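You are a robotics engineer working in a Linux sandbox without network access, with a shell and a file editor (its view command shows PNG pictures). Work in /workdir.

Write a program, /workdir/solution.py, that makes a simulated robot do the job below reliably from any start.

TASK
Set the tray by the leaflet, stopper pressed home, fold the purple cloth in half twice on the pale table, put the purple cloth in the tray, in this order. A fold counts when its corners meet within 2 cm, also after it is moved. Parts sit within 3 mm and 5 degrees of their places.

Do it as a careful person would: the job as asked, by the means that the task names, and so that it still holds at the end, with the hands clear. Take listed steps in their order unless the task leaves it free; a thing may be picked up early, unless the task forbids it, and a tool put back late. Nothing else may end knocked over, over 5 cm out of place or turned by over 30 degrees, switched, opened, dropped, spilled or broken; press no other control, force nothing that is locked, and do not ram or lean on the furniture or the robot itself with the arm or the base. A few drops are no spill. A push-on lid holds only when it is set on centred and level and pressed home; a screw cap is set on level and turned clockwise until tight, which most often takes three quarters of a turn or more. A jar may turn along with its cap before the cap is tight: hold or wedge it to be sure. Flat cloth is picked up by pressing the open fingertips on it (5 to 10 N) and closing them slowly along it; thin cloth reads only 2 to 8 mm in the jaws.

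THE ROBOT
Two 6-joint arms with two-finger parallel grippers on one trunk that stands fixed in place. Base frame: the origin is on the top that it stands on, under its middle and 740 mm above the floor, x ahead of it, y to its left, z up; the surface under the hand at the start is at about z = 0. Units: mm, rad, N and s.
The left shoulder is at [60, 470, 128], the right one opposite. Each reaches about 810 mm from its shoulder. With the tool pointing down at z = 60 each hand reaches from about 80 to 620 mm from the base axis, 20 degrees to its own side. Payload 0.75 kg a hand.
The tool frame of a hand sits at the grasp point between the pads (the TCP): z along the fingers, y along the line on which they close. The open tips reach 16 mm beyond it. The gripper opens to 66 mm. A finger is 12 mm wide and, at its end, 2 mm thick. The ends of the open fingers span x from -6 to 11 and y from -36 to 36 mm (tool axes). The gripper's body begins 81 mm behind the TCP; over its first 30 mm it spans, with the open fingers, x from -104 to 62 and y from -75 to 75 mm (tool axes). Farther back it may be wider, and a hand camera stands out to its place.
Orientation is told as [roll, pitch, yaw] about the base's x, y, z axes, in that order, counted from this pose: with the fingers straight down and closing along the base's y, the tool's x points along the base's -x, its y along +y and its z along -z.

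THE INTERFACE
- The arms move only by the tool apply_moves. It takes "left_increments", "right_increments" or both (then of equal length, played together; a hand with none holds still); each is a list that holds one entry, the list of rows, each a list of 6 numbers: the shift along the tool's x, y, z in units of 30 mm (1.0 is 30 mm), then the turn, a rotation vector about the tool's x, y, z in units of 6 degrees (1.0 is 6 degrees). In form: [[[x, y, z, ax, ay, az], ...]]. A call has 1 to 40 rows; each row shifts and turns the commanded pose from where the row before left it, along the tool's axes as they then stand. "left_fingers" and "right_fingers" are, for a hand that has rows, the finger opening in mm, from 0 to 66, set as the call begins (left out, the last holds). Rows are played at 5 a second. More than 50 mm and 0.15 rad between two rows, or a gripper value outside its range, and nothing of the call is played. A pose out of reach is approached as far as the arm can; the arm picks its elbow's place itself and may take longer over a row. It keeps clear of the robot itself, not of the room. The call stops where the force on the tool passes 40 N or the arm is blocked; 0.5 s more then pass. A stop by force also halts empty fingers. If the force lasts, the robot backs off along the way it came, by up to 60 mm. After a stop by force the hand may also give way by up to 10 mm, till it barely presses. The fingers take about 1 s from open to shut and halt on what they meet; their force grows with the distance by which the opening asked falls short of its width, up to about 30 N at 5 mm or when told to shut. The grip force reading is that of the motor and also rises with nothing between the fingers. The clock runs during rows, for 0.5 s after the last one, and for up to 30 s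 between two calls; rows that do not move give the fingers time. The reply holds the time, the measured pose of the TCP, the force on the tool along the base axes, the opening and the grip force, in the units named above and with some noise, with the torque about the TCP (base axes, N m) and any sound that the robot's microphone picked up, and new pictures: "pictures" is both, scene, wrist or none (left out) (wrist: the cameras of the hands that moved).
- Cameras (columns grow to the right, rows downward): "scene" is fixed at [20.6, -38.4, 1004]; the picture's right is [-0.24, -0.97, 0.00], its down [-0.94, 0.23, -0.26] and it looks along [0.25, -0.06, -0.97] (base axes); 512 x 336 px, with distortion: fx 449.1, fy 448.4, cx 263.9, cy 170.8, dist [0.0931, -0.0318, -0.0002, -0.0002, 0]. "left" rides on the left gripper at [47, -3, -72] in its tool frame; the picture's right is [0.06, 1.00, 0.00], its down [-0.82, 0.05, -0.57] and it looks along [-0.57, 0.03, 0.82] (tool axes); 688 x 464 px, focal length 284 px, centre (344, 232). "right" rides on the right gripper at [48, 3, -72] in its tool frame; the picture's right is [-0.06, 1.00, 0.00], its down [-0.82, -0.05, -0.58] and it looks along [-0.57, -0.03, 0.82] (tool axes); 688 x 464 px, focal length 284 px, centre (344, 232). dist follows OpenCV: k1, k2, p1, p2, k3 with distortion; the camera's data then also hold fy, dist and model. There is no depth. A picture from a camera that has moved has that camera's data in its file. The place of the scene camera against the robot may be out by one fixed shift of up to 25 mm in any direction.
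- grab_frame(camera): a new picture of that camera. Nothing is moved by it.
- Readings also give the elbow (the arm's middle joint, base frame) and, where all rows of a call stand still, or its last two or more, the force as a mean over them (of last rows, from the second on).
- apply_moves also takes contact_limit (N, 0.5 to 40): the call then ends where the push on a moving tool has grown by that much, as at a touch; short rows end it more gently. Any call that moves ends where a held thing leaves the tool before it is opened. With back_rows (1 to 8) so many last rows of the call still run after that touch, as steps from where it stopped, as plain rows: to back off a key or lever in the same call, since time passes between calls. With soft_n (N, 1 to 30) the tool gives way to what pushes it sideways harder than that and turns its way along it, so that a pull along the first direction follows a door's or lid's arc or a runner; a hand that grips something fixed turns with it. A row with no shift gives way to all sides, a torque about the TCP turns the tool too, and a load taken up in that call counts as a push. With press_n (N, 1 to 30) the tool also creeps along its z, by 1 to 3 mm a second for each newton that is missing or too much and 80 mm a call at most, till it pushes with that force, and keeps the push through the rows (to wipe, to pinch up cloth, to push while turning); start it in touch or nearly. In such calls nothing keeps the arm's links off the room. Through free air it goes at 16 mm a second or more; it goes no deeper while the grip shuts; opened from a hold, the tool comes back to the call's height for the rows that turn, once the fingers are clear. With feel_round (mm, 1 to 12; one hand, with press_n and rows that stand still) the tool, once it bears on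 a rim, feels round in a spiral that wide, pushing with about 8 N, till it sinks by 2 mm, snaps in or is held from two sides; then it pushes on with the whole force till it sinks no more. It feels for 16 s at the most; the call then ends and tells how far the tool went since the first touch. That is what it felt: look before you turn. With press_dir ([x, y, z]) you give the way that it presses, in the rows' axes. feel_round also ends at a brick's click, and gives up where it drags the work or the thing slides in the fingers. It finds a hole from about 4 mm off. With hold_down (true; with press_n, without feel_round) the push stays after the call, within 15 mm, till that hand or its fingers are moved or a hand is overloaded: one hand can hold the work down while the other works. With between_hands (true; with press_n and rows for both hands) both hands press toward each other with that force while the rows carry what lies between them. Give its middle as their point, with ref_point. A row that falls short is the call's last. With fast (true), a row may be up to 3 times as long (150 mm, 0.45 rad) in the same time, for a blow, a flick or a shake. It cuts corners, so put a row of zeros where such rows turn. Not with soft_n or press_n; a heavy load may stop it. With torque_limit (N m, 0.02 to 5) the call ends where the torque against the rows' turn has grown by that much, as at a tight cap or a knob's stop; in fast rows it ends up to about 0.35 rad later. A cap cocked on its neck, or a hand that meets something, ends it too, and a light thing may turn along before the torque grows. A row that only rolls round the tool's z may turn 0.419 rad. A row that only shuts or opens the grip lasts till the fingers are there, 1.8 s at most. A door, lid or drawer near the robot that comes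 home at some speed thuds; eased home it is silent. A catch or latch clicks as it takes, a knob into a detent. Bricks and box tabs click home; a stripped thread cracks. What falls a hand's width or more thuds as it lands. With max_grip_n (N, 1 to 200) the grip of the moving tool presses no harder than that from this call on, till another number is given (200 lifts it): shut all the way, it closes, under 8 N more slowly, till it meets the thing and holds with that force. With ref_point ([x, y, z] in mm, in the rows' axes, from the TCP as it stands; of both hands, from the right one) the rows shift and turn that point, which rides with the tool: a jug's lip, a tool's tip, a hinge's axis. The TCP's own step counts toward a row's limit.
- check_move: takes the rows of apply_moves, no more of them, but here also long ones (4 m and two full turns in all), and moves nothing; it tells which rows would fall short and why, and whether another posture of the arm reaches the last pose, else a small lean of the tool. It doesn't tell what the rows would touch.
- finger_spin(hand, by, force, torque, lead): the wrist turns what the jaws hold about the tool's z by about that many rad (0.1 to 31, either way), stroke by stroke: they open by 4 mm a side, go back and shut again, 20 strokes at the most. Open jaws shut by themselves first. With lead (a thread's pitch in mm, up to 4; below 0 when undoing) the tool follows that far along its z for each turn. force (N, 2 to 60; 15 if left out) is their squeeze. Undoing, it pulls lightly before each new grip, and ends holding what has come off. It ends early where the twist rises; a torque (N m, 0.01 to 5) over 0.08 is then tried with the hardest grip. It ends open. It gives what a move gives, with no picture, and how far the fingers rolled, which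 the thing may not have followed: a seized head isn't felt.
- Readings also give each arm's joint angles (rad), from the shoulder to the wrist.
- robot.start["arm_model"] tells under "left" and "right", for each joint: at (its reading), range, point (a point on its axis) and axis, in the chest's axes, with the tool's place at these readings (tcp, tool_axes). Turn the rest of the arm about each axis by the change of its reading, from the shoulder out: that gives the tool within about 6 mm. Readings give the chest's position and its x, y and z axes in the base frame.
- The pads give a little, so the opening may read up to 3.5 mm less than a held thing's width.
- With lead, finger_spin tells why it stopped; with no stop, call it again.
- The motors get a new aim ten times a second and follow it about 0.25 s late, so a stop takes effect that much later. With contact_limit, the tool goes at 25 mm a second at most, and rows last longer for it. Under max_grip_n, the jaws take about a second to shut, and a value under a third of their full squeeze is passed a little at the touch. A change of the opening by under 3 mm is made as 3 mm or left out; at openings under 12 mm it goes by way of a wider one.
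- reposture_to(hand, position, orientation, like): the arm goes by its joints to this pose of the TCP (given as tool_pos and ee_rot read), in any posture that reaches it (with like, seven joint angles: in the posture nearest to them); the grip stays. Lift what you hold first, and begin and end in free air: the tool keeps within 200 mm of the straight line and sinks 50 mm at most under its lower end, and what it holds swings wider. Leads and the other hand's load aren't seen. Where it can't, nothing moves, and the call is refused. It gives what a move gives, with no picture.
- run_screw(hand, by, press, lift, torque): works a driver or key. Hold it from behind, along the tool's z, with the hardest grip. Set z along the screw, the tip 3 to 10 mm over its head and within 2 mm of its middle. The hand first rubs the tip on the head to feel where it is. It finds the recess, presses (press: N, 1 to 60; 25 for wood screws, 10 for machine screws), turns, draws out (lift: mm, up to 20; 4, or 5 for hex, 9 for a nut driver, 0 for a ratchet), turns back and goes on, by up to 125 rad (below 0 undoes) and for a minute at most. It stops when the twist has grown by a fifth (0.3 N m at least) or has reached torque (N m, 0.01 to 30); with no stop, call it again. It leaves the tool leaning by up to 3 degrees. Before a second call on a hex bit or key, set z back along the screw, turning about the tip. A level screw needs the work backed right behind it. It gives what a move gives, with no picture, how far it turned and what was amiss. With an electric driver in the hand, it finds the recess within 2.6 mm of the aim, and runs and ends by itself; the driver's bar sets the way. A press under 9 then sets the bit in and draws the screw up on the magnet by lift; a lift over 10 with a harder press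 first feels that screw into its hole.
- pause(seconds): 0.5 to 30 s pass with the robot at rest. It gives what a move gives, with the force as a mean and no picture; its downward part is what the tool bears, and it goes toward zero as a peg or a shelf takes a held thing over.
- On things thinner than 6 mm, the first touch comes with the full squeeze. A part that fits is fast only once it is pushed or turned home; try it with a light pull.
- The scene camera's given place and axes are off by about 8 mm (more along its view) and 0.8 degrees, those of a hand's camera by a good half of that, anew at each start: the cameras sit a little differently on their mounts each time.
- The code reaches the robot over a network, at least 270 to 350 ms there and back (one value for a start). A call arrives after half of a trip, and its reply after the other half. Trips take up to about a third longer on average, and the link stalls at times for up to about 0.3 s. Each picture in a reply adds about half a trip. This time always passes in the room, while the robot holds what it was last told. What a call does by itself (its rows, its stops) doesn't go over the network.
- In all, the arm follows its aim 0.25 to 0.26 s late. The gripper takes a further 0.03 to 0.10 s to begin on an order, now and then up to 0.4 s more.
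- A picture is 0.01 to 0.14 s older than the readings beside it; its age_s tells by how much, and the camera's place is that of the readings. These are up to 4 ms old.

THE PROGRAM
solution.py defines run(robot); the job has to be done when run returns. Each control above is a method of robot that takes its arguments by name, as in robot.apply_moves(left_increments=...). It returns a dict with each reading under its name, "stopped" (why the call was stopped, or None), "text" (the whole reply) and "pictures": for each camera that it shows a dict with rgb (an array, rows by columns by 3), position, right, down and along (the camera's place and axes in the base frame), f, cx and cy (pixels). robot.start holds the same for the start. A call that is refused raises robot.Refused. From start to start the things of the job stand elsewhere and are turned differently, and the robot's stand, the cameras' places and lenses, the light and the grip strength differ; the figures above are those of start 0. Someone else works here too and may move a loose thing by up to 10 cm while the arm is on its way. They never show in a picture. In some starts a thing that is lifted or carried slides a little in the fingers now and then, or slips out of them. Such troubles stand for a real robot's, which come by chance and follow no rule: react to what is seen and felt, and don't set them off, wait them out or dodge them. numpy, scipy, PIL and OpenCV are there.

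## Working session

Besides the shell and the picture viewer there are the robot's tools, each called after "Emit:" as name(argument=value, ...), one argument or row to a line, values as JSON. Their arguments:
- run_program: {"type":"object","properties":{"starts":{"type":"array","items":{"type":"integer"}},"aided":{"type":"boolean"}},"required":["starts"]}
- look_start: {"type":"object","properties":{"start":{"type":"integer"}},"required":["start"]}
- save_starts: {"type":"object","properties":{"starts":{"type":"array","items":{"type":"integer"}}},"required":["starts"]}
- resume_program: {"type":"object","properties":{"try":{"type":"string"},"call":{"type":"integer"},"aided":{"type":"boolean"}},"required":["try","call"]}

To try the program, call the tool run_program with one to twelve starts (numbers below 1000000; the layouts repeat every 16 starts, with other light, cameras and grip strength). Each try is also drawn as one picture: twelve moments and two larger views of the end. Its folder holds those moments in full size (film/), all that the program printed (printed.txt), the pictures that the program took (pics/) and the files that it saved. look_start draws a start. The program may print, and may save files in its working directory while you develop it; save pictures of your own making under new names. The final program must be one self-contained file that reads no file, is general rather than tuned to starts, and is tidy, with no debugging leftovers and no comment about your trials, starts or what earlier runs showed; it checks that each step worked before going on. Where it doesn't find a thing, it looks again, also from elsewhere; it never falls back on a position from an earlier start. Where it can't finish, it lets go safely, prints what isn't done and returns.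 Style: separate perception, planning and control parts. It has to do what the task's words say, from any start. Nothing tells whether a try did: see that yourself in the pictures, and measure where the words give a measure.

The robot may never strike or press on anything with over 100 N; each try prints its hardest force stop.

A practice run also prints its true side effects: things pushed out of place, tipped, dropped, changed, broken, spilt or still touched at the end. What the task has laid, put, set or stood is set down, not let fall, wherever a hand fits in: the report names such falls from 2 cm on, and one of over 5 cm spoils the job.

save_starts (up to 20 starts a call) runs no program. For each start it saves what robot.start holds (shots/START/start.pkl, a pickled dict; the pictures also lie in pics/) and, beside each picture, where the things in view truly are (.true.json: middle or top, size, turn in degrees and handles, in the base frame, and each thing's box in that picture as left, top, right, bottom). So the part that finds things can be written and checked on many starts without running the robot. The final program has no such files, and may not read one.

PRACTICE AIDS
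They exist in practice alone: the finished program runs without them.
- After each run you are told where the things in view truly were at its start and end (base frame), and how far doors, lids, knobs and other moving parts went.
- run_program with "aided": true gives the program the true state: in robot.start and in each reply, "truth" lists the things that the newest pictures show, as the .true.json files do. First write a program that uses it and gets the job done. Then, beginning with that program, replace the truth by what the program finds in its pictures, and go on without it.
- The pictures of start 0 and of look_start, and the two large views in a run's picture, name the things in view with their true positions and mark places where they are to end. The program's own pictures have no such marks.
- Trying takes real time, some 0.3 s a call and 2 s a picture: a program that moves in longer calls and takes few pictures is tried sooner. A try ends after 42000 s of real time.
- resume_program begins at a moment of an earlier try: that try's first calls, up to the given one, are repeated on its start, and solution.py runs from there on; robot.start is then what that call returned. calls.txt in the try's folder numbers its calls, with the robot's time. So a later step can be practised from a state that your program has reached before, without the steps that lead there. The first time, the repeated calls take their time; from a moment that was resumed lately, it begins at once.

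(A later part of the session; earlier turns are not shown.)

View /workdir/runs/108_start213/film.png

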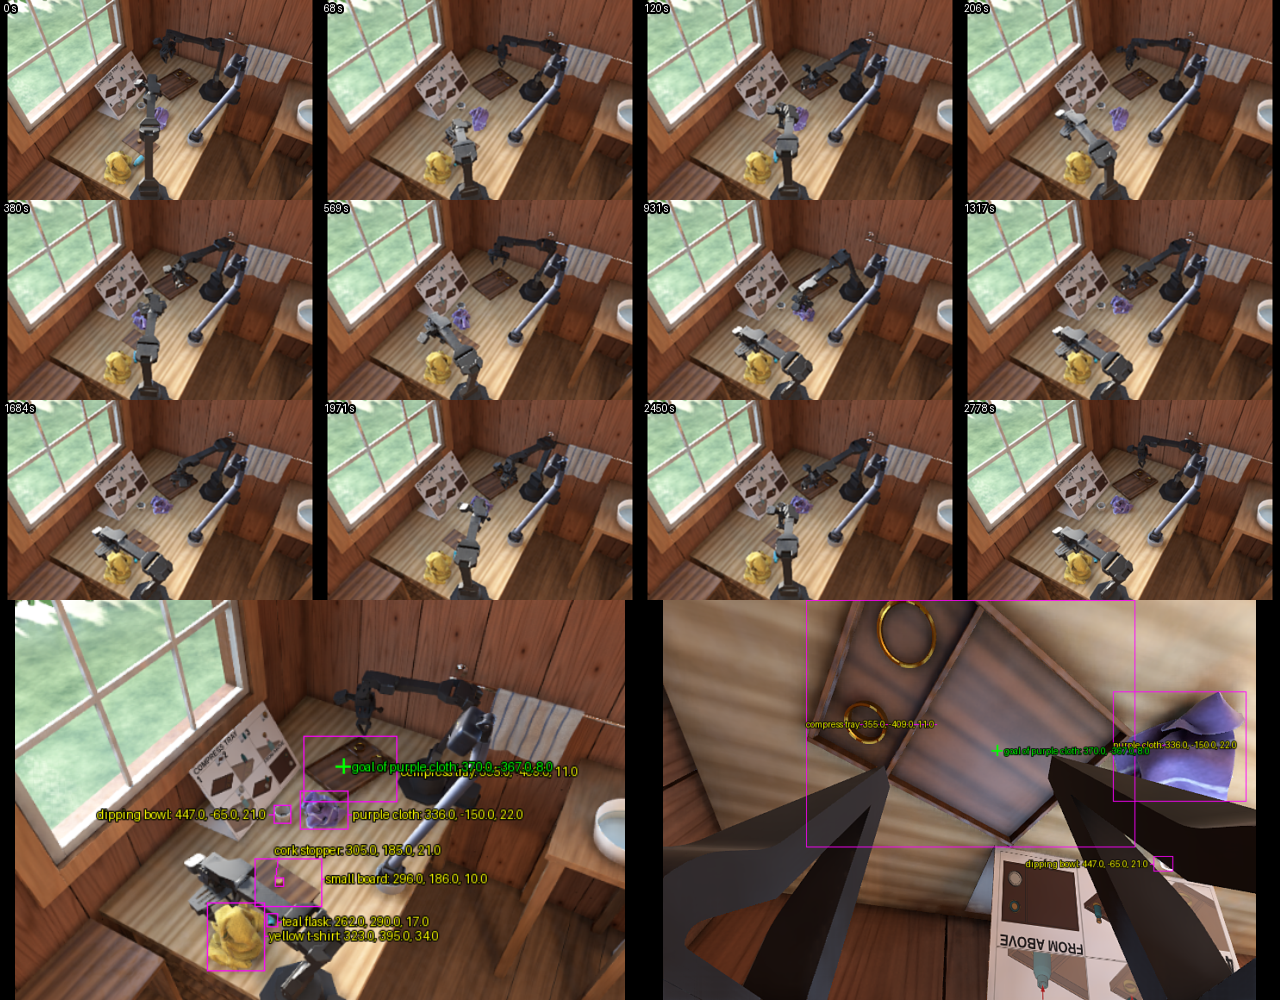

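```bash
cd /workdir && cat src/70_tray_work.py
```

```text
# =============================================================================
# Control: setting the tray
# =============================================================================

SURE = 0.42         # support from which a fit is believed
LOOSE = 11.0        # a part that has slid this far in the fingers is set down and taken anew


class TrayWork:
    """Puts flask, stopper and bowl in their places, as the leaflet shows them."""

    def __init__(self, crew, views):
        self.crew, self.rig, self.arms, self.room = crew, crew.rig, crew.arms, crew.room
        self.placed = set()         # the parts that have clearly been seen in their seats
        self.misses = []            # the places where a close look did not show the part
        self.last_places = {}       # where each part has last been for certain
        self.stopper_tight = False
        self.cloth_moves = 0
        self.note_parts(views)

    # ---- finding -------------------------------------------------------------

    def note_part(self, views, shape):
        """Records where the views show a part; if they do not show it, it is forgotten."""
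        ghosts = [place for place in self.misses if self.missed(place) > 1]
        part = find_part(views, shape, self.room, ghosts, self.last_places.get(shape))
        if SEATS[shape] in RINGS or SEATS[shape] in self.placed:
            at_home = refit_upright(nearest_views(views, self.home(shape).centre), self.home(shape), 6)
            if at_home.support > max(SURE, part.support - 0.12 if part else 0):
                part = at_home
        self.room.parts.pop(shape, None)
        if part and part.support > 0.2:
            self.room.parts[shape] = part
        if part and part.support > 0.66:
            self.last_places[shape] = part.centre[:2]
            if self.missed(part.centre) and self.is_seated(part):
                self.placed.add(shape)
        say("found", show(part))  #D

    def note_parts(self, views):
        for shape in SEATS:
            if shape in self.placed:
                self.room.parts[shape] = self.home(shape)
            else:
                self.note_part(views, shape)

    def look_again(self):
        """Surveys the table; from more places if a part has gone missing or does not show well."""
        for thorough in (True,) if self.misses else (False, True):
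            self.note_parts(self.crew.survey(thorough))
            if all(shape in self.placed or shape in self.room.parts and self.room.parts[shape].support > 0.5
                   for shape in SEATS):
                return

    def missed(self, place):
        return sum(dist(place, miss) < 25 for miss in self.misses)

    def home(self, shape):
        seat = self.room.parts[SEATS[shape]]
        foot = seat.top - 10 * UP if shape is STOPPER else seat.foot
        return Part(shape, foot + shape.height / 2 * UP)

    def is_seated(self, part):
        """Whether a part is seen upright in its seat."""
        if part.support < SURE or SEATS[part.shape] not in self.room.parts:
            return False
        off = part.centre - self.home(part.shape).centre
        aside, above, tilt = (5.0, 9.0, 0.25) if part.shape is STOPPER else (8.0, 6.0, 0.08)
        return np.hypot(*off[:2]) < aside and off[2] < above and part.tilt < tilt

    def note_close(self, part):
        """Records a part as a close look shows it."""
        self.room.parts[part.shape] = part
        self.placed.discard(part.shape)
        if part.support >= SURE:
            self.last_places[part.shape] = part.centre[:2]
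        if self.is_seated(part):
            self.placed.add(part.shape)

    # ---- taking and putting --------------------------------------------------

    def holds(self, hand, grasp):
        return abs(self.arms[hand].opening + 1.5 - grasp.width) < 4.5

    def keep_holding(self, hand, grasp):
        if not self.holds(hand, grasp):
            raise Setback("a part has slipped out of the fingers")

    def take(self, hand, part, grasp):
        """Grips and lifts a part. Returns it in tool axes, or None after noting where it is now."""
        arm, shape = self.arms[hand], part.shape
        self.crew.park(OTHER[hand])
        views = self.crew.inspect(hand, grasp.pose, opening=FULL_OPEN)
        seen = refit(views, part)
        if seen.support < 0.62:
            other = fit_any_way(views, shape, part.centre[:2], self.room.level(part.centre[:2]))
            seen = other if other.support > seen.support + 0.04 else seen
        say("seen", hand, show(seen), "last", refit(views[-1:], seen, 2).support)  #D
        if min(seen.support, refit(views[-1:], seen, 2).support) < SURE:
            self.misses.append(part.centre)
            self.look_again()
            return None
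        self.note_close(seen)
        if angle_between(seen.axis, part.axis) > 0.2 or shape in self.placed:
            return None
        pose = holding_pose(part.moved(grasp.pose.inverse()), seen, grasp.pose.R)
        near = backed_off(pose, min(shape.height / 2 + 18, 45))
        self.rig.move({hand: near}, fingers={hand: grasp.opening}, rest=2)
        self.rig.settle({hand: near}, 1.0, 3)
        self.rig.move({hand: pose}, step=8)
        if dist(arm.pose.p, pose.p) < 6:
            self.rig.settle({hand: pose}, 1.2, 2)
        if dist(arm.pose.p, pose.p) < 4:
            held = seen.moved(arm.pose.inverse())
            self.rig.fingers({hand: min(grasp.width + 4, grasp.opening)}, rows=1)
            self.rig.fingers({hand: 0})
            say("gripped", arm.pose.p - pose.p, arm.opening, arm.grip)  #D
            if self.holds(hand, grasp):
                self.rig.move({hand: arm.pose.shifted(25 * UP)}, step=10, pictures="wrist")
            if self.holds(hand, grasp):
                lifted = self.see_held(hand, Part(shape, held.centre * (1, 0, 1), unit(held.axis * (1, 0, 1))))
                if dist(lifted.centre, held.centre) < LOOSE:
                    return lifted
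                self.crew.press_down(hand, holding_pose(lifted, seen, arm.pose.R), 1.8)
        say("take failed", arm.pose.p - pose.p, arm.opening)  #D
        self.let_go(hand, grasp)
        self.check(hand, shape)
        return None

    def see_held(self, hand, held):
        """How a part sits in the fingers by now, from the picture of the last move."""
        seen = held_part(self.rig.picture(hand), held)
        keep(self.rig.picture(hand), "held"); say("held", seen.centre - held.centre, np.degrees(seen.axis - held.axis), seen.support)  #D
        return seen if seen.support > 0.3 else held

    def let_go(self, hand, grasp):
        arm = self.arms[hand]
        self.rig.fingers({hand: min(arm.opening + 8, grasp.opening)}, rows=2)
        self.rig.fingers({hand: grasp.opening}, rows=1)
        self.rig.move({hand: backed_off(arm.pose, 55)}, step=15)

    def past_rim(self, hand, pose, heights):
        """Lowers a held part to some heights over its seat; where it meets the rim, tries a little aside.

        Returns the pose in the seat that it was on the way to when it got through, or None.
        """
        arm = self.arms[hand]
        for shift in [(0, 0), *2.0 * along(pose.yaw + np.radians([0, 180, 60, 240, 120, 300]))]:
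            aim = pose.shifted(at(shift, 0))
            self.rig.move({hand: aim.shifted(14 * UP)}, step=4)
            self.rig.settle({hand: aim.shifted(14 * UP)}, 0.6)
            for height in heights:
                if self.rig.move({hand: aim.shifted(height * UP)}, step=4, touching=True):
                    return None
                say("rim", height, arm.pose.p - aim.p, arm.force[2])  #D
                if arm.pose.p[2] - aim.p[2] > height + 1.7:
                    break
            else:
                return aim
        return None

    def lower(self, hand, held, grasp, target, exactly):
        """Sets a held part down from just above a target until it bears.

        Returns the part in tool axes and how far short of the target it has stopped.
        """
        arm = self.arms[hand]
        for _ in range(3):
            self.keep_holding(hand, grasp)
            self.rig.move({hand: holding_pose(held, target, arm.pose.R).shifted(15 * UP)},
                          step=15, pictures="wrist")
            self.keep_holding(hand, grasp)
            before, held = held, self.see_held(hand, held)
            if dist(before.foot, held.foot) < 3:
                break
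        pose = holding_pose(held, target, arm.pose.R)
        if exactly:
            pose = self.past_rim(hand, pose, (6,) if held.shape is STOPPER else (6, 3))
            if pose is None:
                return held, np.inf
        else:
            self.rig.move({hand: pose.shifted(6 * UP)}, step=4)
        height = self.crew.press_down(hand, pose, 1.8)
        say("lowered", arm.pose.p - pose.p, arm.force, arm.opening)  #D
        pressed = held_part(self.rig.look(hand), held)
        say("pressedlook", pressed.foot - held.foot, pressed.support)  #D
        if held.shape is not STOPPER and pressed.support > SURE and dist(pressed.foot, held.foot) > 6:
            return pressed, dist(pressed.moved(arm.pose).foot, target.foot)
        return held, height

    def put_home(self, hand, held, grasp):
        """Tries to set a held part into its seat. Returns the part in tool axes, and the outcome."""
        arm, shape, kind, first = self.arms[hand], held.shape, SEATS[held.shape], held
        for _ in range(3):
            pose = placement(self.room, arm, held, self.home(shape), grasp.opening)[0]
            if pose is None or angle_between(pose.R[:, 2], -UP) > 0.7 or dist(held.centre, first.centre) > LOOSE:
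                break
            seat = refit_upright(self.crew.inspect(hand, pose, held=held), self.room.parts[kind], 14)
            say("seat", show(seat), seat.centre - self.room.parts[kind].centre)  #D
            self.keep_holding(hand, grasp)
            if seat.support < 0.56:
                self.placed.discard(kind)
                break
            self.room.parts[kind] = seat
            try:
                held, height = self.lower(hand, held, grasp, self.home(shape), True)
            except Setback:
                self.keep_holding(hand, grasp)
                height = np.inf
            if height < (7 if shape is STOPPER else 4) or self.snapped():
                return held, True
            self.rig.move({hand: arm.pose.shifted(15 * UP)}, step=8)
        return held, False

    def put_down(self, hand, held, grasp, targets):
        """Sets a held part on the table at the first target that the arm can reach."""
        arm = self.arms[hand]
        for target in targets:
            pose = placement(self.room, arm, held, target, grasp.opening)[0]
            if pose:
                self.crew.travel(hand, pose.shifted(25 * UP), held)
                return self.lower(hand, held, grasp, target, False)[0]
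        raise Setback(f"there is no room to put the {held.shape.name} down")

    def check(self, hand, shape):
        """Looks at a part from where the hand has drawn back to, and from one side."""
        arm = self.arms[hand]
        self.rig.fingers({hand: FULL_OPEN}, rows=2, pictures="wrist")
        views = [self.rig.picture(hand)]
        keep(views[0], "check")  #D
        stands = [Pose(arm.pose.apply((-20, aside, -15)), arm.pose.R) for aside in (50, -50)]
        views += [self.crew.look(hand, stand) for stand in stands if arm.margin(stand) > 0.05][:2]
        seen = refit(views, self.room.parts[shape])
        say("check", show(seen), seen.centre - self.home(shape).centre)  #D
        self.note_close(seen)
        if seen.support < SURE:
            self.misses.append(seen.centre)
            self.look_again()

    def snapped(self):
        """Whether the stopper has been heard to snap in since it was last taken."""
        self.stopper_tight |= any("snap" in sound for sound in self.rig.sounds)
        return self.stopper_tight

    # ---- the steps -----------------------------------------------------------

    def move_part(self, part, move):
        hand, grasp, shape = move.hand, move.grasp, part.shape
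        homeward = dist(move.target.centre, self.home(shape).centre) < 1
        held = self.take(hand, part, grasp)
        if not held:
            return
        if shape is STOPPER:
            self.rig.sounds, self.stopper_tight = [], False
        held, seated = self.put_home(hand, held, grasp) if homeward else (held, False)
        if not seated:
            spots = relay_spots(self.room, self.arms, shape)
            held = self.put_down(hand, held, grasp, [move.target] * (not homeward)
                                 + [Part.resting(shape, spot, 0) for spot in spots])
        self.room.parts[shape] = held.moved(self.arms[hand].pose)
        self.last_places[shape] = self.arms[hand].tips[:2]
        self.let_go(hand, grasp)
        if homeward and not seated:
            self.look_again()
        else:
            self.check(hand, shape)

    def press_stopper(self):
        """Presses the stopper with the shut finger tips, and feels whether it is home."""
        arm, top = self.arms["right"], self.room.parts[STOPPER].top
        pose = tips_at(top, hand_axes(arm.bearing(top)))
        self.crew.travel("right", pose.shifted(25 * UP), opening=8)
        self.rig.settle({"right": pose.shifted(8 * UP)})
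        self.crew.press_down("right", pose, 1.5)
        self.rig.press("right", 26)
        proud = arm.tips[2] - self.home(STOPPER).top[2]
        self.stopper_tight = self.snapped() or proud < 3.2
        say("pressed", arm.pose.p - pose.p, arm.force, proud, self.stopper_tight)  #D
        self.rig.move({"right": pose.shifted(55 * UP)}, step=10)
        self.check("right", STOPPER)

    def next_part(self):
        """The first part in the leaflet's order that is not yet in its place, or None."""
        return next((shape for shape in SEATS if shape not in self.placed
                     or shape is STOPPER and not self.snapped()), None)

    def under_cloth(self, part, move):
        """Whether the cloth hides a part, lies on it or is in the way of the fingers."""
        if not part:
            return True
        rim = part.centre[:2] + (part.shape.radius + 10) * along(np.linspace(0, 2 * np.pi, 16))
        around = np.mean(self.room.cloth.distance(at_level(rim, 3)) < 2)
        return around > 0.4 or around > 0 and (not move or move.grasp.in_cloth or move.merit < -2
                                               or part.support < 0.55 or self.missed(part.centre))

    def advance(self, shape, move_cloth):
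        """Does the next thing that a part needs."""
        if shape in self.placed:
            return self.press_stopper()
        part = self.room.parts.get(shape)
        move = part and plan_move(self.room, self.arms, part, self.home(shape))
        say("plan", shape.name, move and (move.hand, move.merit, move.grasp.width, move.grasp.in_cloth, move.grasp.pose.yaw, move.grasp.pose.R[:, 2], move.target.centre, move.target.tilt))  #D
        if self.under_cloth(part, move) and self.cloth_moves < 4:
            self.cloth_moves, self.misses = self.cloth_moves + 1, []
            move_cloth(part)
            self.look_again()
        elif move:
            try:
                self.move_part(part, move)
            except Setback:
                self.room.awkward.append(move.grasp.pose)
                if self.arms[move.hand].shut:
                    self.last_places[shape] = self.arms[move.hand].tips[:2]
                raise
        else:
            self.misses += [part.centre] if part else []
            raise Setback(f"the {shape.name} cannot be " + ("taken" if part else "found"))

    def set_tray(self, move_cloth):
        """Works through the leaflet. `move_cloth` takes the cloth off a part."""
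        if any(shape not in self.room.parts or self.room.parts[shape].support < 0.3 for shape in SEATS):
            self.look_again()
        upset = False
        for _ in range(30):
            shape = self.next_part()
            if shape is None:
                return
            try:
                if upset:
                    self.crew.put_everything_down()
                    self.look_again()
                upset = False
                self.advance(shape, move_cloth)
            except Setback:
                say("SETBACK", sys.exc_info()[1])  #D
                upset = True
        raise Unfinished(f"the {shape.name} is not in its place")

    def confirm(self):
        """Whether a close look shows all three parts in their seats. Others are struck off."""
        middle = (self.room.parts[SMALL_RING].centre + self.room.parts[LARGE_RING].centre)[:2] / 2
        yaw, arm = self.room.tray.yaw, self.arms["right"]
        stands = [leaning(self.room, arm, at(middle - 75 * along(yaw + swerve), 150), hand_axes(yaw + swerve))
                  for swerve in (0.6, 0.0, -0.6)]
        views = [self.crew.look("right", stand, opening=FULL_OPEN) for stand in stands]
        for shape in SEATS:
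            seen = refit_upright(views, self.home(shape), 8)
            say("confirm", show(seen), seen.centre - self.home(shape).centre)  #D
            if seen.support < SURE:
                self.placed.discard(shape)
        return self.next_part() is None
```

```bash
cd /workdir && find runs/108_start213/pics -type f | wc -l; find runs/108_start213/pics -name '*.png' | sort | head -60 | xargs -n1 basename | tr '\n' ' '; echo; cat "$(find runs/108_start213/pics -name '*.json' | sort | sed -n 8p)" | head -c 900; echo; cat dev/dry.py; cat src/40_planning.py
```

```text
1862
000_left.png 000_right.png 000_scene.png 001_left.png 001_right.png 002_left.png 002_right.png 003_left.png 003_right.png 005_left.png 005_right.png 006_left.png 006_right.png 008_left.png 008_right.png 009_left.png 009_right.png 011_left.png 011_right.png 012_left.png 012_right.png 016_left.png 018_left.png 019_left.png 026_left.png 031_left.png 031_right.png 033_left.png 033_right.png 034_left.png 034_right.png 036_left.png 036_right.png 037_left.png 037_right.png 039_left.png 039_right.png 040_left.png 040_right.png 042_left.png 042_right.png 043_left.png 043_right.png 048_left.png 048_right.png 049_left.png 049_right.png 051_left.png 051_right.png 052_left.png 052_right.png 053_left.png 053_right.png 055_left.png 055_right.png 056_left.png 056_right.png 057_left.png 057_right.png 059_left.png 
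{"position": [123.3, 152.8, 313.1], "right": [-0.159, 0.9872, -0.0018], "down": [0.8044, 0.1306, 0.5796], "along": [0.5724, 0.0907, -0.8149], "f": 284.2, "cx": 344.0, "cy": 232.0, "age_s": 0.095}
exec(open('/workdir/dev/lib.py').read())
import json, traceback
os.chdir('/tmp')
def keep(v, tag=""): return v
quiet = len(sys.argv) > 2
_say = say; DEV['echo'] = 1
def say(*a):
    if not quiet or a[0] == "plan" and a[1] in sys.argv[2]: _say(*a)
def truth(k):
    T = {}
    for c in ("scene", "left", "right"):
        for t in json.load(open(f'/workdir/shots/{k}/pics/000_{c}.true.json'))["things"]: T[t["name"]] = t
    return T
def fake_heap(t, h):
    H = Heap.__new__(Heap); c = np.array(t["corners"])[:, :2]; g = lattice(np.arange(0, 700, 8.), np.arange(-400, 700, 8.))
    d = np.array([cv2.pointPolygonTest(c.astype(np.float32), tuple(map(float, p)), True) for p in g]); H.base = g[d > 0]
    H.tree = cKDTree(np.concatenate([at_level(g[(d > 0) & (10 + 1.3 * d > z)], z) for z in np.arange(3., h, 8)])); return H
def fake_crew(k):
    T = truth(k); crew = Crew(Mock(k)); L = T["leaflet"]; sl = -np.tan(np.radians(L["yaw"] + 90))
    room = crew.room = Room(Leaflet(L["centre"][0] - 96 - sl * L["centre"][1], sl))
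    t = T["compress tray"]; room.tray = Slab((300, 210, 22), np.array(t["centre"][:2]), np.radians(t["yaw"]))
    if "small board" in T: t = T["small board"]; room.board = Slab((120, 220, 8), np.array(t["centre"][:2]), np.radians(t["yaw"]))
    room.cloth = fake_heap(T["purple cloth"], 80)
    if "yellow t-shirt" in T: room.shirt = fake_heap(T["yellow t-shirt"], 125)
    for s, pl in RINGS.items(): room.parts[s] = Part.resting(s, room.tray.point(*pl), 8); room.parts[s].support = .7
    for s in SEATS:
        t = T.get(NAMES[s.name]); 
        if t: a = np.radians(t["tilt"]); room.parts[s] = Part(s, np.array(t["centre"]), at(np.sin(a) * along(np.radians(t["yaw"])), np.cos(a)), .7)
    return crew, T
if __name__ == "__main__":
    def refit(views, part, reach=8): return replace(part, support=.7)
    refit_upright = refit
    def held_part(view, guess): return replace(guess, support=.7)
    TrayWork.note_parts = TrayWork.note_part = TrayWork.look_again = lambda *a, **k: None
    _take = TrayWork.take
    def take(s, hand, part, grasp):
        m = s.rig.robot; m.width = grasp.width - 1.5; return _take(s, hand, part, grasp)
    TrayWork.take = take
    _pd = Crew.press_down; Crew.press_down = lambda s, h, p, lag, d=0: _pd(s, h, p.shifted(2.3 * UP), lag, 0) * 0
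    _am = Mock.apply_moves
    def am(s, **kw):
        for h in HANDS:
            if kw.get(h + "_fingers") == 0: kw[h + "_fingers"] = getattr(s, "width", 2)
        return _am(s, **kw)
    Mock.apply_moves = am
    for k in eval(sys.argv[1]):
        crew, T = fake_crew(k); print("== layout", k); t0 = time.time()
        try:
            for p in SURVEY + SECOND_SURVEY + SURVEY[:1]:
                crew.look_round([p])
                for a in crew.arms.values():
                    g = crew.room.clearance(a.pose.apply(hand_points(66))).min()
                    if g < 15: print("survey gap", p, g)
            w = TrayWork(crew, []); crew.map_room = lambda v: None
            def mc(part): print("  move cloth"); crew.room.cloth = fake_heap(dict(corners=[[300, -50, 0], [400, -50, 0], [400, -150, 0], [300, -150, 0]]), 60)
            w.set_tray(mc); w.confirm()
            print("  ok rows", crew.rig.robot.rows, "t %.0f" % (time.time() - t0))
        except Exception as e: print("  EXC", repr(e), [f.name + ":" + str(f.lineno) for f in traceback.extract_tb(e.__traceback__)][1:])
# =============================================================================
# Planning: free space, routes, grasps and placements
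# =============================================================================

SIDE = {"left": 1, "right": -1}
OTHER = {"left": "right", "right": "left"}


def box_points(xs, ys, zs, step=25.0):
    return lattice(*[np.linspace(a, b, int(np.ceil((b - a) / step)) + 1) for a, b in (xs, ys, zs)])


HAND_BODY = np.concatenate([box_points((-30, 30), (-75, 75), (-108, -81), 30),
                            box_points((-104, -30), (-23, 23), (-160, -100), 30),
                            box_points((35, 64), (-22, 22), (-110, -68), 30),
                            box_points((-35, 35), (-35, 35), (-230, -120), 70)])
FINGER = np.array([(x, y, z) for z, xs, thick in ((16, (-3, 9), 2), (6, (-4, 12), 8),
                                                  (-6, (-7, 15), 14), (-19, (-13, 16), 21),
                                                  (-32, (-19, 18), 29), (-55, (-30, 30), 29))
                   for x in xs for y in (0, thick)], float)


def finger_points(opening):
    finger = FINGER + (0, opening / 2, 0)
    return np.concatenate([finger, finger * (1, -1, 1)])


def hand_points(opening):
    return np.concatenate([finger_points(opening), HAND_BODY])


def tips_at(point, axes):
    """The tool pose that puts the finger tips at a point."""
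    return Pose(np.asarray(point, float) - axes @ TIPS, axes)


def backed_off(pose, by):
    return pose.shifted(-by * pose.R[:, 2])


@dataclass
class Room:
    """What is known to be on the table."""
    leaflet: Leaflet
    tray: Slab = None
    board: Slab = None
    shirt: Heap = None
    cloth: Heap = None
    parts: dict = field(default_factory=dict)
    awkward: list = field(default_factory=list)     # the grasps that have ended in a setback

    def clearance(self, points, but=(), board=True):
        """The distance of points from everything that a hand must not push, except the table."""
        pole = np.hypot(points[..., 0], points[..., 1]) - np.where(points[..., 2] < 110, 48, 28)
        things = [self.leaflet, board and self.board, self.shirt]
        things += [part for shape, part in self.parts.items() if shape not in but]
        return np.min([pole, self.tray_distance(points)]
                      + [thing.distance(points) for thing in things if thing], axis=0)

    def tray_distance(self, points):
        """The distance of points from the tray's walls and floor."""
        wells = self.compartment, Slab((84, 198, TRAY_FLOOR), self.tray.point(102, 0), self.tray.yaw)
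        within, z = -np.min([well.aside(points) for well in wells], axis=0), points[..., 2]
        to_wall = np.hypot(within, np.maximum(z - self.tray.size[2], 0))
        return np.where(within > 0, np.minimum(to_wall, z - TRAY_FLOOR + 2), self.tray.distance(points))

    @property
    def compartment(self):
        """The tray's large compartment, which is for the cloth."""
        return Slab((198, 198, TRAY_FLOOR), self.tray.point(-45, 0), self.tray.yaw)

    def may_hold(self, points):
        """Whether a part can be at these points."""
        return ((self.leaflet.distance(points) > 5) & (np.hypot(*points.T[:2]) > 58)
                & (self.shirt.distance(points) > -1))

    def level(self, xy):
        """The height of the surface that a part at xy rests on."""
        return max(BOARD_TOP * (self.board.aside(xy) < 0), TRAY_FLOOR * (self.tray.aside(xy) < 0))

    def free_spots(self, xs, ys, but=(), cloth=True):
        """Places on the table with their distance from the nearest thing."""
        spots = lattice(np.arange(*xs, 20.0), np.arange(*ys, 20.0))
        room = self.clearance(at_level(spots, 8), but)
        if cloth and self.cloth:
            room = np.minimum(room, self.cloth.distance(at_level(spots, 8)))
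        return spots, room


def pose_merit(room, arm, pose, opening, but, reserve=1.0):
    """Rates a hand's pose and the straight way into it: 0 is ideal, None is not possible.

    A plan keeps a reserve of reach and room, which may be used up when it is carried out.
    """
    margin = min(arm.margin(pose), arm.margin(backed_off(pose, 60)))
    if margin < 0.05 + 0.04 * reserve:
        return None
    fingers, body = pose.apply(finger_points(opening)), pose.apply(HAND_BODY)
    gap = min(room.clearance(fingers, but).min() + 4, fingers[:, 2].min() + 6,
              room.clearance(body, but).min() - 4, body[:, 2].min() - 4)
    if gap < 4 + 3 * reserve:
        return None
    lean, twist = angle_between(pose.R[:, 2], -UP), abs(wrap(pose.yaw - arm.bearing(pose.p)))
    return min(gap - 22, 0) / 15 + 3 * min(margin - 0.25, 0) - lean - lean ** 2 / 2 - 0.08 * twist


@dataclass
class Grasp:
    pose: Pose
    width: float
    opening: float
    merit: float
    in_cloth: bool


def holds_on(part):
    """Where a part may be held: height on its axis, reach of the tips beyond that, and a penalty.

    A stopper that stands free on its plug tips over unless the pads cover all of its cap.
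    """
    if part.shape is STOPPER and part.tilt > 2.4:
        return [(14, 3.5, 0.0)]
    if part.shape is STOPPER:
        return [(16.5, 8.5 if part.tilt < 0.3 and part.foot[2] < 5 else 3.5, 0.0)]
    return {FLASK: [(33, 8, 0.0), (66, 5, 1.0)] + [(33, 0, 2.5)] * (part.tilt > 1),
            BOWL: [(37, 10, 0.0), (34, 2, 1.0)]}[part.shape]


def grasps(room, arm, part):
    """The ways in which an arm can take a part across its axis, the best first."""
    if abs(part.axis[2]) > 0.7:
        closings = unit(np.cross(at_level(along(np.radians(np.arange(0, 360, 15))), 0), part.axis))
        leans = (0, -0.2, 0.2, -0.4, 0.4, 0.6) if part.axis[2] > 0 else (0, -0.85, -0.78, 0.78, 0.85)
        upright = part.axis * np.sign(part.axis[2])
    else:
        closings = unit(np.cross(UP, part.axis)) * [[1], [-1]]
        leans, upright = np.arange(-0.9, 0.91, 0.15), UP
    found = []
    for (height, depth, penalty), y, lean in itertools.product(holds_on(part), closings, leans):
        z = turn(lean * y) @ -upright
        pose = tips_at(part.point(height) + depth * z, np.c_[np.cross(y, z), y, z])
        width = 2 * float(part.shape.radius_at(height))
        for play, risk in ((20, 0.0), (7, 2.0)):
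            opening = min(width + play, FULL_OPEN)
            merit = pose_merit(room, arm, pose, opening, [part.shape])
            if merit is not None:
                gap = room.cloth.distance(pose.apply(finger_points(opening))).min()
                nearness = ramp(gap, 15, 0) * (1 + max(65 - pose.p[2], 0) / 12)
                risk += sum(dist(backed_off(pose, 80).p, backed_off(other, 80).p) < 15 for other in room.awkward)
                found.append(Grasp(pose, width, opening, merit - penalty - risk - nearness, gap < 4))
                break
    return sorted(found, key=lambda grasp: -grasp.merit)


def holding_pose(held, target, axes):
    """The tool pose nearest to `axes` that brings a held part (in tool axes) to a target."""
    axes = swing(axes @ held.axis, target.axis) @ axes
    return Pose(target.foot - axes @ held.foot, axes)


def placement(room, arm, held, target, opening, reserve=0.0):
    """The best tool pose for setting a held part down at a target, and its merit."""
    best, best_merit, but = None, -np.inf, [held.shape, SEATS[held.shape]]
    first = holding_pose(held, target, TOOL_DOWN).R
    for spin in np.radians(np.arange(0, 360, 15)):
        pose = holding_pose(held, target, turn(spin * target.axis) @ first)
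        level = abs(pose.R[2, 1]) < 0.35 - 0.05 * reserve
        merit = pose_merit(room, arm, pose, opening, but, reserve) if level else None
        if (merit is not None and merit > best_merit
                and arm.margin(pose.shifted(90 * UP)) > 0.03 + 0.03 * reserve):
            best, best_merit = pose, merit
    return best, best_merit


def relay_spots(room, arms, shape):
    """A few free places on the table that both arms reach, the best first."""
    spots, gaps = room.free_spots((130, 460), (-140, 101), [shape])
    far = np.max([np.linalg.norm(spots - arm.chain.shoulder[:2], axis=1) for arm in arms.values()], 0)
    chosen = []
    for k in np.argsort(0.7 * np.maximum(far - 520, 0) - np.minimum(gaps, 105)):
        if gaps[k] > shape.radius + 15 and all(dist(spots[k], other) > 55 for other in chosen):
            chosen.append(spots[k])
    return chosen[:3]


@dataclass
class Move:
    hand: str
    grasp: Grasp
    target: Part
    merit: float


def best_move(room, arms, part, targets, hands=HANDS, steepest=np.pi):
    """The best way to take a part and set it down at one of the targets, or None."""
    choices = [(hand, grasp) for hand in hands for grasp in grasps(room, arms[hand], part)
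               if angle_between(grasp.pose.R[:, 2], -part.axis) < steepest]
    choices.sort(key=lambda choice: -choice[1].merit)
    best = None
    for (hand, grasp), target in itertools.product(choices[:110], targets):
        if best and grasp.merit < best.merit + 0.3:
            break
        pose, merit = placement(room, arms[hand], part.moved(grasp.pose.inverse()), target,
                                grasp.opening, 1.0)
        if pose and (not best or grasp.merit + merit > best.merit + 0.15):
            best = Move(hand, grasp, target, grasp.merit + merit)
    return best


def plan_move(room, arms, part, home):
    """The next move that brings a part nearer to its home, or None.

    Only the right arm reaches the tray. A part that it cannot take from above is first stood up
    between the arms; failing that, it is laid there in a way that lets it be stood up; failing
    that, it is only shifted to where there is room to lay it.
    """
    spots = relay_spots(room, arms, part.shape)
    standing = [Part.resting(part.shape, spot, 0) for spot in spots]
    direct = best_move(room, arms, part, [home], ["right"], 0.45)
    relay = best_move(room, arms, part, standing)
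    if direct and (not relay or direct.grasp.merit > relay.grasp.merit - 1.0):
        return direct
    if relay:
        return relay
    lying = [Part.resting(part.shape, spot, 0, at(along(angle), 0))
             for spot in spots for angle in np.radians([-130, -90, -50, 50, 90, 130])]
    sequels = [best_move(room, arms, target, standing[:1]) for target in lying]
    order = sorted((-sequel.merit, k) for k, sequel in enumerate(sequels) if sequel)

    def laying(source):
        return next(filter(None, (best_move(room, arms, source, [lying[k]]) for _, k in order)), None)

    shifted = (Part.resting(part.shape, spot, 0, part.axis) for spot in spots)
    return laying(part) or best_move(room, arms, part, list(filter(laying, shifted)))


def between(arm, a, b, share):
    """A pose on the straight line from a to b, and the angle between the two.

    The hand turns the way round that its wrist allows.
    """
    roll = 0.0
    qa, qb = arm.joints_for(a), arm.joints_for(b)
    if qa is not None and qb is not None:
        roll = (qb - qa)[5] * arm.chain.signs[5] - (qb - qa)[0] * arm.chain.signs[0]
    tilt = turn_vector(b.R @ turn(-roll * UP) @ a.R.T)
    pose = Pose(a.p + share * (b.p - a.p), turn(share * tilt) @ a.R @ turn(share * roll * UP))
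    return pose, abs(roll) + np.linalg.norm(tilt)


def raised(arm, pose, level):
    """The pose lifted to a level, and drawn toward the shoulder if the arm is too short for that."""
    inward = -at(along(arm.bearing(pose.p)), 0)
    lifted = [pose.shifted(max(level - pose.p[2], 0) * UP + pull * inward) for pull in range(0, 120, 15)]
    return next((pose for pose in lifted if arm.margin(pose) > 0.05), pose)


def sweep(arm, a, b):
    """Poses from a to b that lie on a straight line in the joint angles."""
    qa, qb = arm.joints_for(a) + arm.offsets, arm.joints_for(b) + arm.offsets
    count = int(max(dist(a.p, b.p) / 32, np.abs(qb - qa).sum() / 0.2, between(arm, a, b, 1)[1] / 0.11))
    return [arm.chain.forward(q) for q in np.linspace(qa, qb, count + 2)[1:]]


def route(room, arm, goal, points, but=()):
    """A path up, across and down to a goal: the lowest that keeps points of the tool clear."""
    if arm.margin(goal) < 0.02:
        raise Setback(f"the {arm.name} hand cannot reach {np.round(goal.p)}")
    start, best, best_gap = arm.pose, None, -np.inf
    for level in (0, 60, 90, 120, 150, 180, 210):
        above = raised(arm, start, level)
        across = [above] + sweep(arm, above, raised(arm, goal, level))
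        swept = np.array([pose.apply(points) for pose in across])
        soft = room.cloth.distance(swept) if room.cloth else swept[..., 2] - 45
        gap = min(room.clearance(swept, but).min(), swept[..., 2].min(), soft.min())
        if gap > best_gap + 1:
            best, best_gap = across, gap
        if gap > 15:
            break
    return best[dist(best[0].p, start.p) < 1:] + [goal] * (dist(best[-1].p, goal.p) > 1)
```

```bash
cd /workdir && cat src/65_crew.py; cat src/25_parts_seeing.py | sed -n 150,391p
```

```text
# =============================================================================
# Control: looking round and travelling
# =============================================================================

# Survey poses of the left hand: x, y, z, yaw, lean and its heading. The right hand mirrors them.
SURVEY = [(340, 170, 190, -0.3, 0.45, -0.4), (240, 150, 250, -0.7, 0.25, -0.7),
          (170, 190, 240, 0.1, 0.0, 0.0), (300, 265, 240, -0.3, 0.3, -0.2),
          (290, 350, 230, -1.5, 0.0, 0.0), (400, 330, 190, -1.0, 0.3, -1.4),
          (340, 290, 240, 0.5, 0.15, -2.2), (330, 370, 220, 1.4, 0.0, 0.0),
          (320, 170, 160, 0.4, 0.45, -0.1)]
SECOND_SURVEY = [(330, 160, 175, -0.9, 0.4, -0.2), (280, 180, 200, 0.5, 0.35, -0.2),
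                 (210, 150, 220, -1.3, 0.15, -1.0), (290, 230, 220, -0.9, 0.3, -0.6),
                 (380, 340, 200, -0.2, 0.1, -0.8), (360, 240, 180, -0.6, 0.4, -0.5)]
NEAR_SURVEY = [(170, 175, 160, -1.57, 0.0, 0.0), (230, 215, 170, -2.1, 0.0, 0.0)]


class Crew:
    """Both arms together with what they know of the room."""

    def __init__(self, robot):
        self.rig = Rig(robot)
        self.arms = self.rig.arms
        self.room = None

    def look_round(self, poses):
        views = []
        for x, y, z, yaw, lean, toward in poses:
            self.rig.move({hand: Pose(np.array([x, side * y - 30.0, z]),
                                      hand_axes(side * yaw, lean, side * toward))
                           for hand, side in SIDE.items()},
                          fingers=dict.fromkeys(HANDS, FULL_OPEN), pictures="wrist")
            views += [self.rig.picture(hand) for hand in HANDS]
            [keep(v, "survey") for v in views[-2:]]  #D
        return views

    def calibrate(self):
        """Finds the true poses of hands and cameras, and the leaflet. Returns the views taken."""
        views = []
        for poses in (SURVEY, SECOND_SURVEY):
            views += self.look_round(poses)
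            fit = Calibration(views, {hand: arm.chain for hand, arm in self.arms.items()},
                              {hand: arm.nominal_mount for hand, arm in self.arms.items()})
            good = fit.solve()
            leaflet = None if fit.points is None else Leaflet.through(fit.points)
            say("cal", good, leaflet, len(fit.points), fit.doubt[:, 3:5].max(0) * 1000)  #D
            if good and leaflet:
                break
        if not leaflet:
            raise Unfinished("the leaflet cannot be seen")
        for hand, arm in self.arms.items():
            arm.offsets, arm.mount = fit.result(hand)
            arm.cast = colour_cast([view for view in views if view.hand == hand])
        save_cal(self.rig, "cal.pkl")  #D
        self.room = Room(leaflet)
        return [self.arms[view.hand].corrected(view) for view in views]

    def map_room(self, views):
        """Notes the tray, the board and the two heaps of cloth."""
        room = self.room
        room.tray, rings = find_tray(views)
        room.parts.update(rings)
        room.board = find_board(views)
        room.shirt = Heap(views, [shirt_pixels(view) for view in views], (40, 640, 180, 760), 125, 9)
        self.map_cloth(views)

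    def map_cloth(self, views):
        self.room.cloth = Heap(views, [cloth_pixels(view)[0] for view in views], TABLE_AREA, 80, 2)

    def survey(self, thorough=False):
        """Looks at the whole table again."""
        self.park(*HANDS)
        views = self.look_round(SURVEY + (SECOND_SURVEY + NEAR_SURVEY) * thorough)
        self.map_room(views)
        return views

    def travel(self, hand, goal, held=None, opening=None, but=(), **options):
        """Takes a hand to a pose by a clear route."""
        arm = self.arms[hand]
        points = hand_points(max(arm.opening, opening or 0))
        if held:
            points, but = np.concatenate([points, held.surface()]), [held.shape, *but]
        self.rig.move({hand: route(self.room, arm, goal, points, but)}, step=35 if held else 45,
                      fingers=None if opening is None else {hand: opening}, **options)

    def step_aside(self, hand):
        """Slides a hand that stands close to the other one toward its own side."""
        arm = self.arms[hand]
        if cdist(*(each.pose.apply(HAND_BODY) for each in self.arms.values())).min() < 50:
            goal = raised(arm, arm.pose.shifted((0, SIDE[hand] * 70, 0)), 90)
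            if arm.margin(goal) > 0.02 and self.room.clearance(goal.apply(hand_points(arm.opening))).min() > 10:
                self.rig.move({hand: goal}, step=20, parting=True)

    def park(self, *hands):
        """Takes hands out of the way, each to its own side."""
        for hand in hands:
            self.step_aside(hand)
            goal = Pose(np.array([310.0, SIDE[hand] * 430, 215]), hand_axes(-0.3 * SIDE[hand]))
            if dist(self.arms[hand].pose.p, goal.p) > 20:
                self.travel(hand, goal)

    def look(self, hand, pose, **options):
        self.travel(hand, pose, pictures="wrist", rest=2, **options)
        keep(self.rig.picture(hand), "look")  #D
        return self.rig.picture(hand)

    def inspect(self, hand, pose, **options):
        """Pictures of the spot at a pose's finger tips: from both sides, then from behind it."""
        arm, points = self.arms[hand], hand_points(FULL_OPEN)
        stands = [Pose(pose.apply((-20, aside, -75)), pose.R) for aside in (45, -45)]
        stands = [stand for stand in stands if arm.margin(stand) > 0.05
                  and self.room.clearance(stand.apply(points)).min() > 8]
        return [self.look(hand, stand, **options) for stand in stands + [backed_off(pose, 60)]]

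    def press_down(self, hand, pose, lag, deepest=9.0):
        """Lowers a hand to a pose and on until it trails by `lag`. Returns its height over the pose."""
        arm, depth = self.arms[hand], lag + 0.5
        while True:
            stop = self.rig.move({hand: pose.shifted(-depth * UP)}, step=4, touching=True)
            height = arm.pose.p[2] - pose.p[2]
            if stop or height + depth > lag or depth >= deepest:
                return height
            depth = min(lag + 1.5 - height, deepest)

    def put_everything_down(self):
        """Lowers whatever the hands hold until it bears, lets go and draws back."""
        holding = [hand for hand, arm in self.arms.items() if arm.shut and arm.opening > 0.6]
        for hand in holding:
            arm = self.arms[hand]
            while arm.tips[2] > 6:
                drop = min(arm.tips[2] - 3, 12)
                goal = raised(arm, arm.pose.shifted(-drop * UP), 0)
                if arm.margin(goal) < 0.02 or self.rig.move({hand: goal}, step=6, touching=True):
                    break
                if arm.pose.p[2] - goal.p[2] > min(drop - 2, 4):
                    break
            self.rig.fingers({hand: min(arm.opening + 25, FULL_OPEN)})
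        for hand, arm in self.arms.items():
            if arm.tips[2] < 100:
                self.rig.move({hand: raised(arm, backed_off(arm.pose, 25), 110)}, step=15)


    frame, sightings = part.frame, []
    for view in views:
        points, tangents = part.shape.edge_points(frame.inverse().apply(view.camera.p))
        points, tangents = frame.apply(points), tangents @ frame.R.T
        weights = view.value_at(view.clear, points)[1]
        tx, ty = unit(view.project(points + tangents) - view.project(points)).T
        edges = cv2.GaussianBlur(view.edges, (0, 0), blur) if blur else view.edges
        sightings.append((view, edges, points, np.c_[ty * ty, -2 * tx * ty, tx * tx], weights))
    total = sum(sighting[-1].sum() for sighting in sightings) + 5

    def rate(moves):
        score = np.zeros(len(moves))
        for view, edges, points, across, weights in sightings:
            moved = points + moves[:, None, :3] + np.cross(moves[:, None, 3:], points - part.centre)
            strength = np.sqrt(np.maximum((sample(edges, view.project(moved)) * across).sum(-1), 0))
            score += strength / (strength + 0.08) @ weights
        return score / total

    return rate


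def fit_part(views, part, freedom, reach=2.0):
    """Fits a part to the views' edges. It may move along the rows of `freedom` (shift, turn)."""
    for blur, step in ((1.5, reach / 2), (0.0, 0.4)):
        rate = edge_rater(views, part, blur)
        amounts, support = climb(lambda rows: rate(rows @ freedom), np.zeros(len(freedom)),
                                 [step] * len(freedom), 3)
        move = amounts @ freedom
        part = Part(part.shape, part.centre + move[:3], turn(move[3:]) @ part.axis, support)
    return part


def free_moves(part):
    """All five ways in which a round part can move, each scaled to about 1 mm."""
    return np.vstack([np.eye(6)[:3], np.c_[np.zeros((2, 3)), part.frame.R[:, :2].T / 28]])


LEVEL_MOVES = np.eye(6)[:2]


def best_shift(views, part, reach):
    """The part, shifted sideways to where the edges fit it best."""
    steps = np.arange(-reach, reach + 0.1, 2.0)
    moves = np.pad(lattice(steps, steps), ((0, 0), (0, 4)))
    scores = edge_rater(views, part, 1.0 if reach > 8 else 0.0)(moves)
    return Part(part.shape, part.centre + moves[np.argmax(scores), :3], part.axis, scores.max())


def refit_upright(views, part, reach=8):
    """A part that stands in a known seat, fitted anew: it can only have shifted sideways."""
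    fits = [fit_part(views, best_shift(views, Part(part.shape, part.centre + rise * UP), reach),
                     LEVEL_MOVES) for rise in (-3, -1.5, 0, 1.5, 3)]
    part = max(fits, key=lambda fit: fit.support)
    if part.shape not in RINGS:
        part.support *= ramp(colour_match(views, part), 0.0, 0.4)
    return part


def refit(views, part, reach=8):
    """A part that is known to be near a place, fitted anew. One that stands is set plumb."""
    guesses = [part] + [replace(part, axis=-part.axis)] * (part.tilt > 1)
    part = max((fit_part(views, best_shift(views, guess, reach), free_moves(guess), 3.0)
                for guess in guesses), key=lambda fit: fit.support)
    plumb = fit_part(views, Part(part.shape, part.centre), np.eye(6)[:3], 1.5)
    doubtful = 0.35 if part.shape is STOPPER and part.foot[2] < 5 else 0.16
    if part.tilt < 0.05 or part.tilt < doubtful and plumb.support > part.support - 0.05:
        part = plumb
    part.support *= ramp(colour_match(views, part), 0.0, 0.4)
    return part.settled()


def held_part(view, guess):
    """A part in the fingers, in tool axes, from that hand's picture. It may have slid from the guess."""
    x, y, z = view.tool.R.T
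    part = guess.moved(view.tool)
    freedom = np.array([[*x, 0, 0, 0], [*z, 0, 0, 0], [*y / 2, 0, 0, 0], [0, 0, 0, *y / 28]])
    best = fit_part([view], part, freedom, 4.0)
    if best.support < (0.48 if part.shape is STOPPER else 0.58):
        slides = lattice(np.linspace(-0.16, 0.16, 17), np.linspace(-0.12, 0.36, 25)) * part.shape.height
        shifts, slid = slides @ freedom[:2], []
        for tilt in np.linspace(-0.6, 0.6, 13):
            tilted = replace(part, axis=turn(tilt * y) @ part.axis)
            scores = edge_rater([view], tilted, 1.5)(shifts)
            slid.append(replace(tilted, centre=part.centre + shifts[np.argmax(scores), :3], support=scores.max()))
        slid = [fit_part([view], guess, freedom) for guess in sorted(slid, key=lambda fit: fit.support)[-3:]]
        best = max(slid + [best], key=lambda fit: fit.support + 0.07 * (fit is best))
    return best.moved(view.tool.inverse())


def colour_spots(views, shape, room):
    """The places where the views agree on a patch of the shape's colour, and how well."""
    xs, ys = np.arange(*TABLE_AREA[:2], 5.0), np.arange(*TABLE_AREA[2:], 5.0)
    images = [shape.likeness(view) for view in views]
    best = np.zeros((len(xs), len(ys)))
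    around = (shape.radius / 5 + shape.height / 11) * along(np.linspace(0, 2 * np.pi, 12, endpoint=False))
    for z in (0.6 * shape.radius, shape.height - 4, shape.height + 6):
        points = at_level(lattice(xs, ys), z)
        votes = vote(views, images, points).reshape(best.shape)
        filled = ndimage.grey_closing(votes, 3)
        filled, votes = (cv2.GaussianBlur(image, (0, 0), shape.radius / 15) for image in (filled, votes))
        surround = np.max([ndimage.shift(votes, step, order=1, mode="nearest") for step in around], 0)
        best = np.maximum(best, (filled - surround) * room.may_hold(points).reshape(best.shape))
    peaks = np.argwhere((best == ndimage.maximum_filter(best, 7)) & (best > 0.02))
    return [(np.array([xs[i], ys[j]]), best[i, j] / best.max()) for i, j in peaks]


def colour_match(views, part):
    """How well the views show the part's colour at its place. Glare tells neither for nor against."""
    heights = np.linspace(0.5, 0.85, 12) * part.shape.height
    inside = np.c_[0.6 * part.shape.radius_at(heights)[:, None] * along(2.4 * np.arange(12)), heights]
    images = [np.maximum(part.shape.likeness(view), 0.5 * ramp(view.tints[2], 240, 254)) for view in views]
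    return float(vote(views, images, part.frame.apply(inside)).mean())


def fit_any_way(views, shape, spot, level):
    """The best fit of a part near a spot: standing, lying or upside down."""
    def merit(part):
        return part.support * (1.05 if part.tilt < 0.4 else 1)

    axes = [UP, -UP] + [at(np.sin(tilt) * along(angle), np.cos(tilt)) for tilt in shape.side_tilts
                        for angle in np.linspace(0, 2 * np.pi, 20, endpoint=False)]
    guesses = [best_shift(views, Part.resting(shape, spot, level + rise, axis), 10 + shape.height / 6)
               for axis, rise in [(UP, 4), (UP, 9 - 1.5 * level)] + [(axis, 1) for axis in axes]]
    fits = [fit_part(views, guess, free_moves(guess), 3.0)
            for guess in [max(guesses[:3], key=merit)] + sorted(guesses[3:], key=merit)[-4:]]
    for part in fits:
        part.support *= ramp(colour_match(views, part), 0.0, 0.4) * ramp(part.lowest, -12, -3)
    return max(fits, key=merit).settled()


def find_part(views, shape, room, ghosts=(), last=None):
    """The likeliest part of a shape on the table, or None.

    `ghosts` are places found empty, and `last` is where a hand has last had the part.
    """
    spots = [(spot, 0.7 + 0.3 * strength + (0 if last is None else 0.4 * ramp(dist(spot, last), 250, 80)))
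             for spot, strength in colour_spots(views, shape, room) + [(last, 0.5)] * (last is not None)
             if all(dist(spot, ghost[:2]) > 20 for ghost in ghosts)]
    best, best_merit = None, 0.0
    for spot, weight in sorted(spots, key=lambda spot: -spot[1])[:8]:
        if best_merit > 0.72 * weight:
            break
        part = fit_any_way(nearest_views(views, at(spot, shape.radius)), shape, spot, room.level(spot))
        if part.support * weight > best_merit and all(dist(part.centre, ghost) > 25 for ghost in ghosts):
            best, best_merit = part, part.support * weight
    return best


@dataclass
class Slab:
    """A flat rectangular thing on the table."""
    size: tuple
    centre: np.ndarray
    yaw: float
    support: float = 0.0

    def point(self, u, v):
        return self.centre + u * along(self.yaw) + v * along(self.yaw + np.pi / 2)

    def local(self, points):
        return (points[..., :2] - self.centre) @ along(self.yaw + np.array([0, np.pi / 2])).T

    def aside(self, points):
        """The distance of points from the slab, seen from above; negative within it."""
        beyond = np.abs(self.local(points)) - np.array(self.size[:2]) / 2
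        return np.linalg.norm(np.maximum(beyond, 0), axis=-1) + np.minimum(beyond.max(-1), 0)

    def distance(self, points):
        aside, above = self.aside(points), points[..., 2] - self.size[2]
        return np.where((aside > 0) & (above > 0), np.hypot(aside, above), np.maximum(aside, above))


def find_slab(views, size, centre, reach, yaws):
    """A rectangle of dark wood on the pale table, near `centre`."""
    half = np.array(size[:2]) / 2
    normals = np.repeat([(1, 0), (-1, 0), (0, 1), (0, -1)], 8, axis=0)
    border = (normals + normals[:, ::-1] * np.tile(np.linspace(-0.9, 0.9, 8), 4)[:, None]) * half
    xs, ys = (np.arange(c - reach - 200, c + reach + 200, 2.0) for c in centre)
    grid = at_level(lattice(xs, ys), 0.8 * size[2])
    steps = []
    for view in views:
        darkness, weight = view.value_at(2 * view.tints[0] - np.log(view.tints[2]), grid)
        steps.append(np.dstack([darkness, weight]).reshape(len(xs), len(ys), 2).astype(np.float32))

    def score(rows, gap):
        cos, sin = np.cos(rows[:, 2, None]), np.sin(rows[:, 2, None])
        total, weights = 0.0, 3.0
        pairs = [np.stack([rows[:, 1, None] + sin * u + cos * v - ys[0],
                           rows[:, 0, None] + cos * u - sin * v - xs[0]], -1) / 2
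                 for u, v in ((border - gap * normals).T, (border + gap * normals).T)]
        for image in steps:
            inside, outside = sample(image, pairs[0]), sample(image, pairs[1])
            weight = np.minimum(inside[..., 1], outside[..., 1])
            total += (np.tanh((inside[..., 0] - outside[..., 0]) / 0.4) * weight).sum(1)
            weights += weight.sum(1)
        return total / weights

    shifts = np.arange(-reach, reach + 1, 10.0)
    rows = lattice(centre[0] + shifts, centre[1] + shifts, yaws)
    best = rows[np.argmax(score(rows, 12))]
    for gap in (7, 3):
        best, support = climb(lambda rows: score(rows, gap), best, [gap / 2, gap / 2, gap / 300], 3)
    return Slab(size, best[:2], best[2], support)


def find_tray(views):
    """The tray, with its first axis toward the end that holds the rings, and the rings."""
    tray = find_slab(views, (300, 210, 22), (320, -365), 130, np.radians(np.arange(-135, -44, 5)))
    rings = {shape: Part.resting(shape, tray.point(*place), TRAY_FLOOR) for shape, place in RINGS.items()}
    seen = [refit_upright(nearest_views(views, ring.centre), ring, 10) for ring in rings.values()]
    shifts = [ring.centre - rings[ring.shape].centre for ring in seen if ring.support > 0.55]
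    shift = np.mean(shifts, axis=0)[:2] if shifts else np.zeros(2)
    tray.centre = tray.centre + shift
    return tray, {shape: Part(shape, ring.centre + at(shift, 0)) for shape, ring in rings.items()}


def find_board(views):
    return find_slab(views, (120, 220, 8), (300, 240), 110, np.radians(np.arange(-180, 0, 6)))


@dataclass
class Leaflet:
    """The face of the leaflet's stand, taken as a leaning wall that is well wider than it."""
    foot: float
    slant: float
    SLOPE = 0.555

    @classmethod
    def through(cls, points):
        points = points[(points[:, 2] > 15) & (points[:, 2] < 270) & (np.abs(points[:, 1]) < 330)]
        rows = lattice(np.arange(420.0, 600.0, 2.0), np.arange(-0.25, 0.25, 0.01))
        gaps = (points[:, 0] - cls.SLOPE * points[:, 2]) - rows[:, :1] - rows[:, 1:] * points[:, 1]
        votes = np.exp(-(gaps / 4) ** 2).sum(1)
        return cls(*rows[np.argmax(votes)]) if votes.max() > 12 else None

    def distance(self, points):
        y = np.clip(points[..., 1], -345, 215)
        face = self.foot + self.slant * y + self.SLOPE * points[..., 2]
        before, beside = (face - points[..., 0]) / np.hypot(1, self.SLOPE), np.abs(points[..., 1] - y)
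        return np.where(beside > 0, np.hypot(np.maximum(before, 0), beside), before)
```

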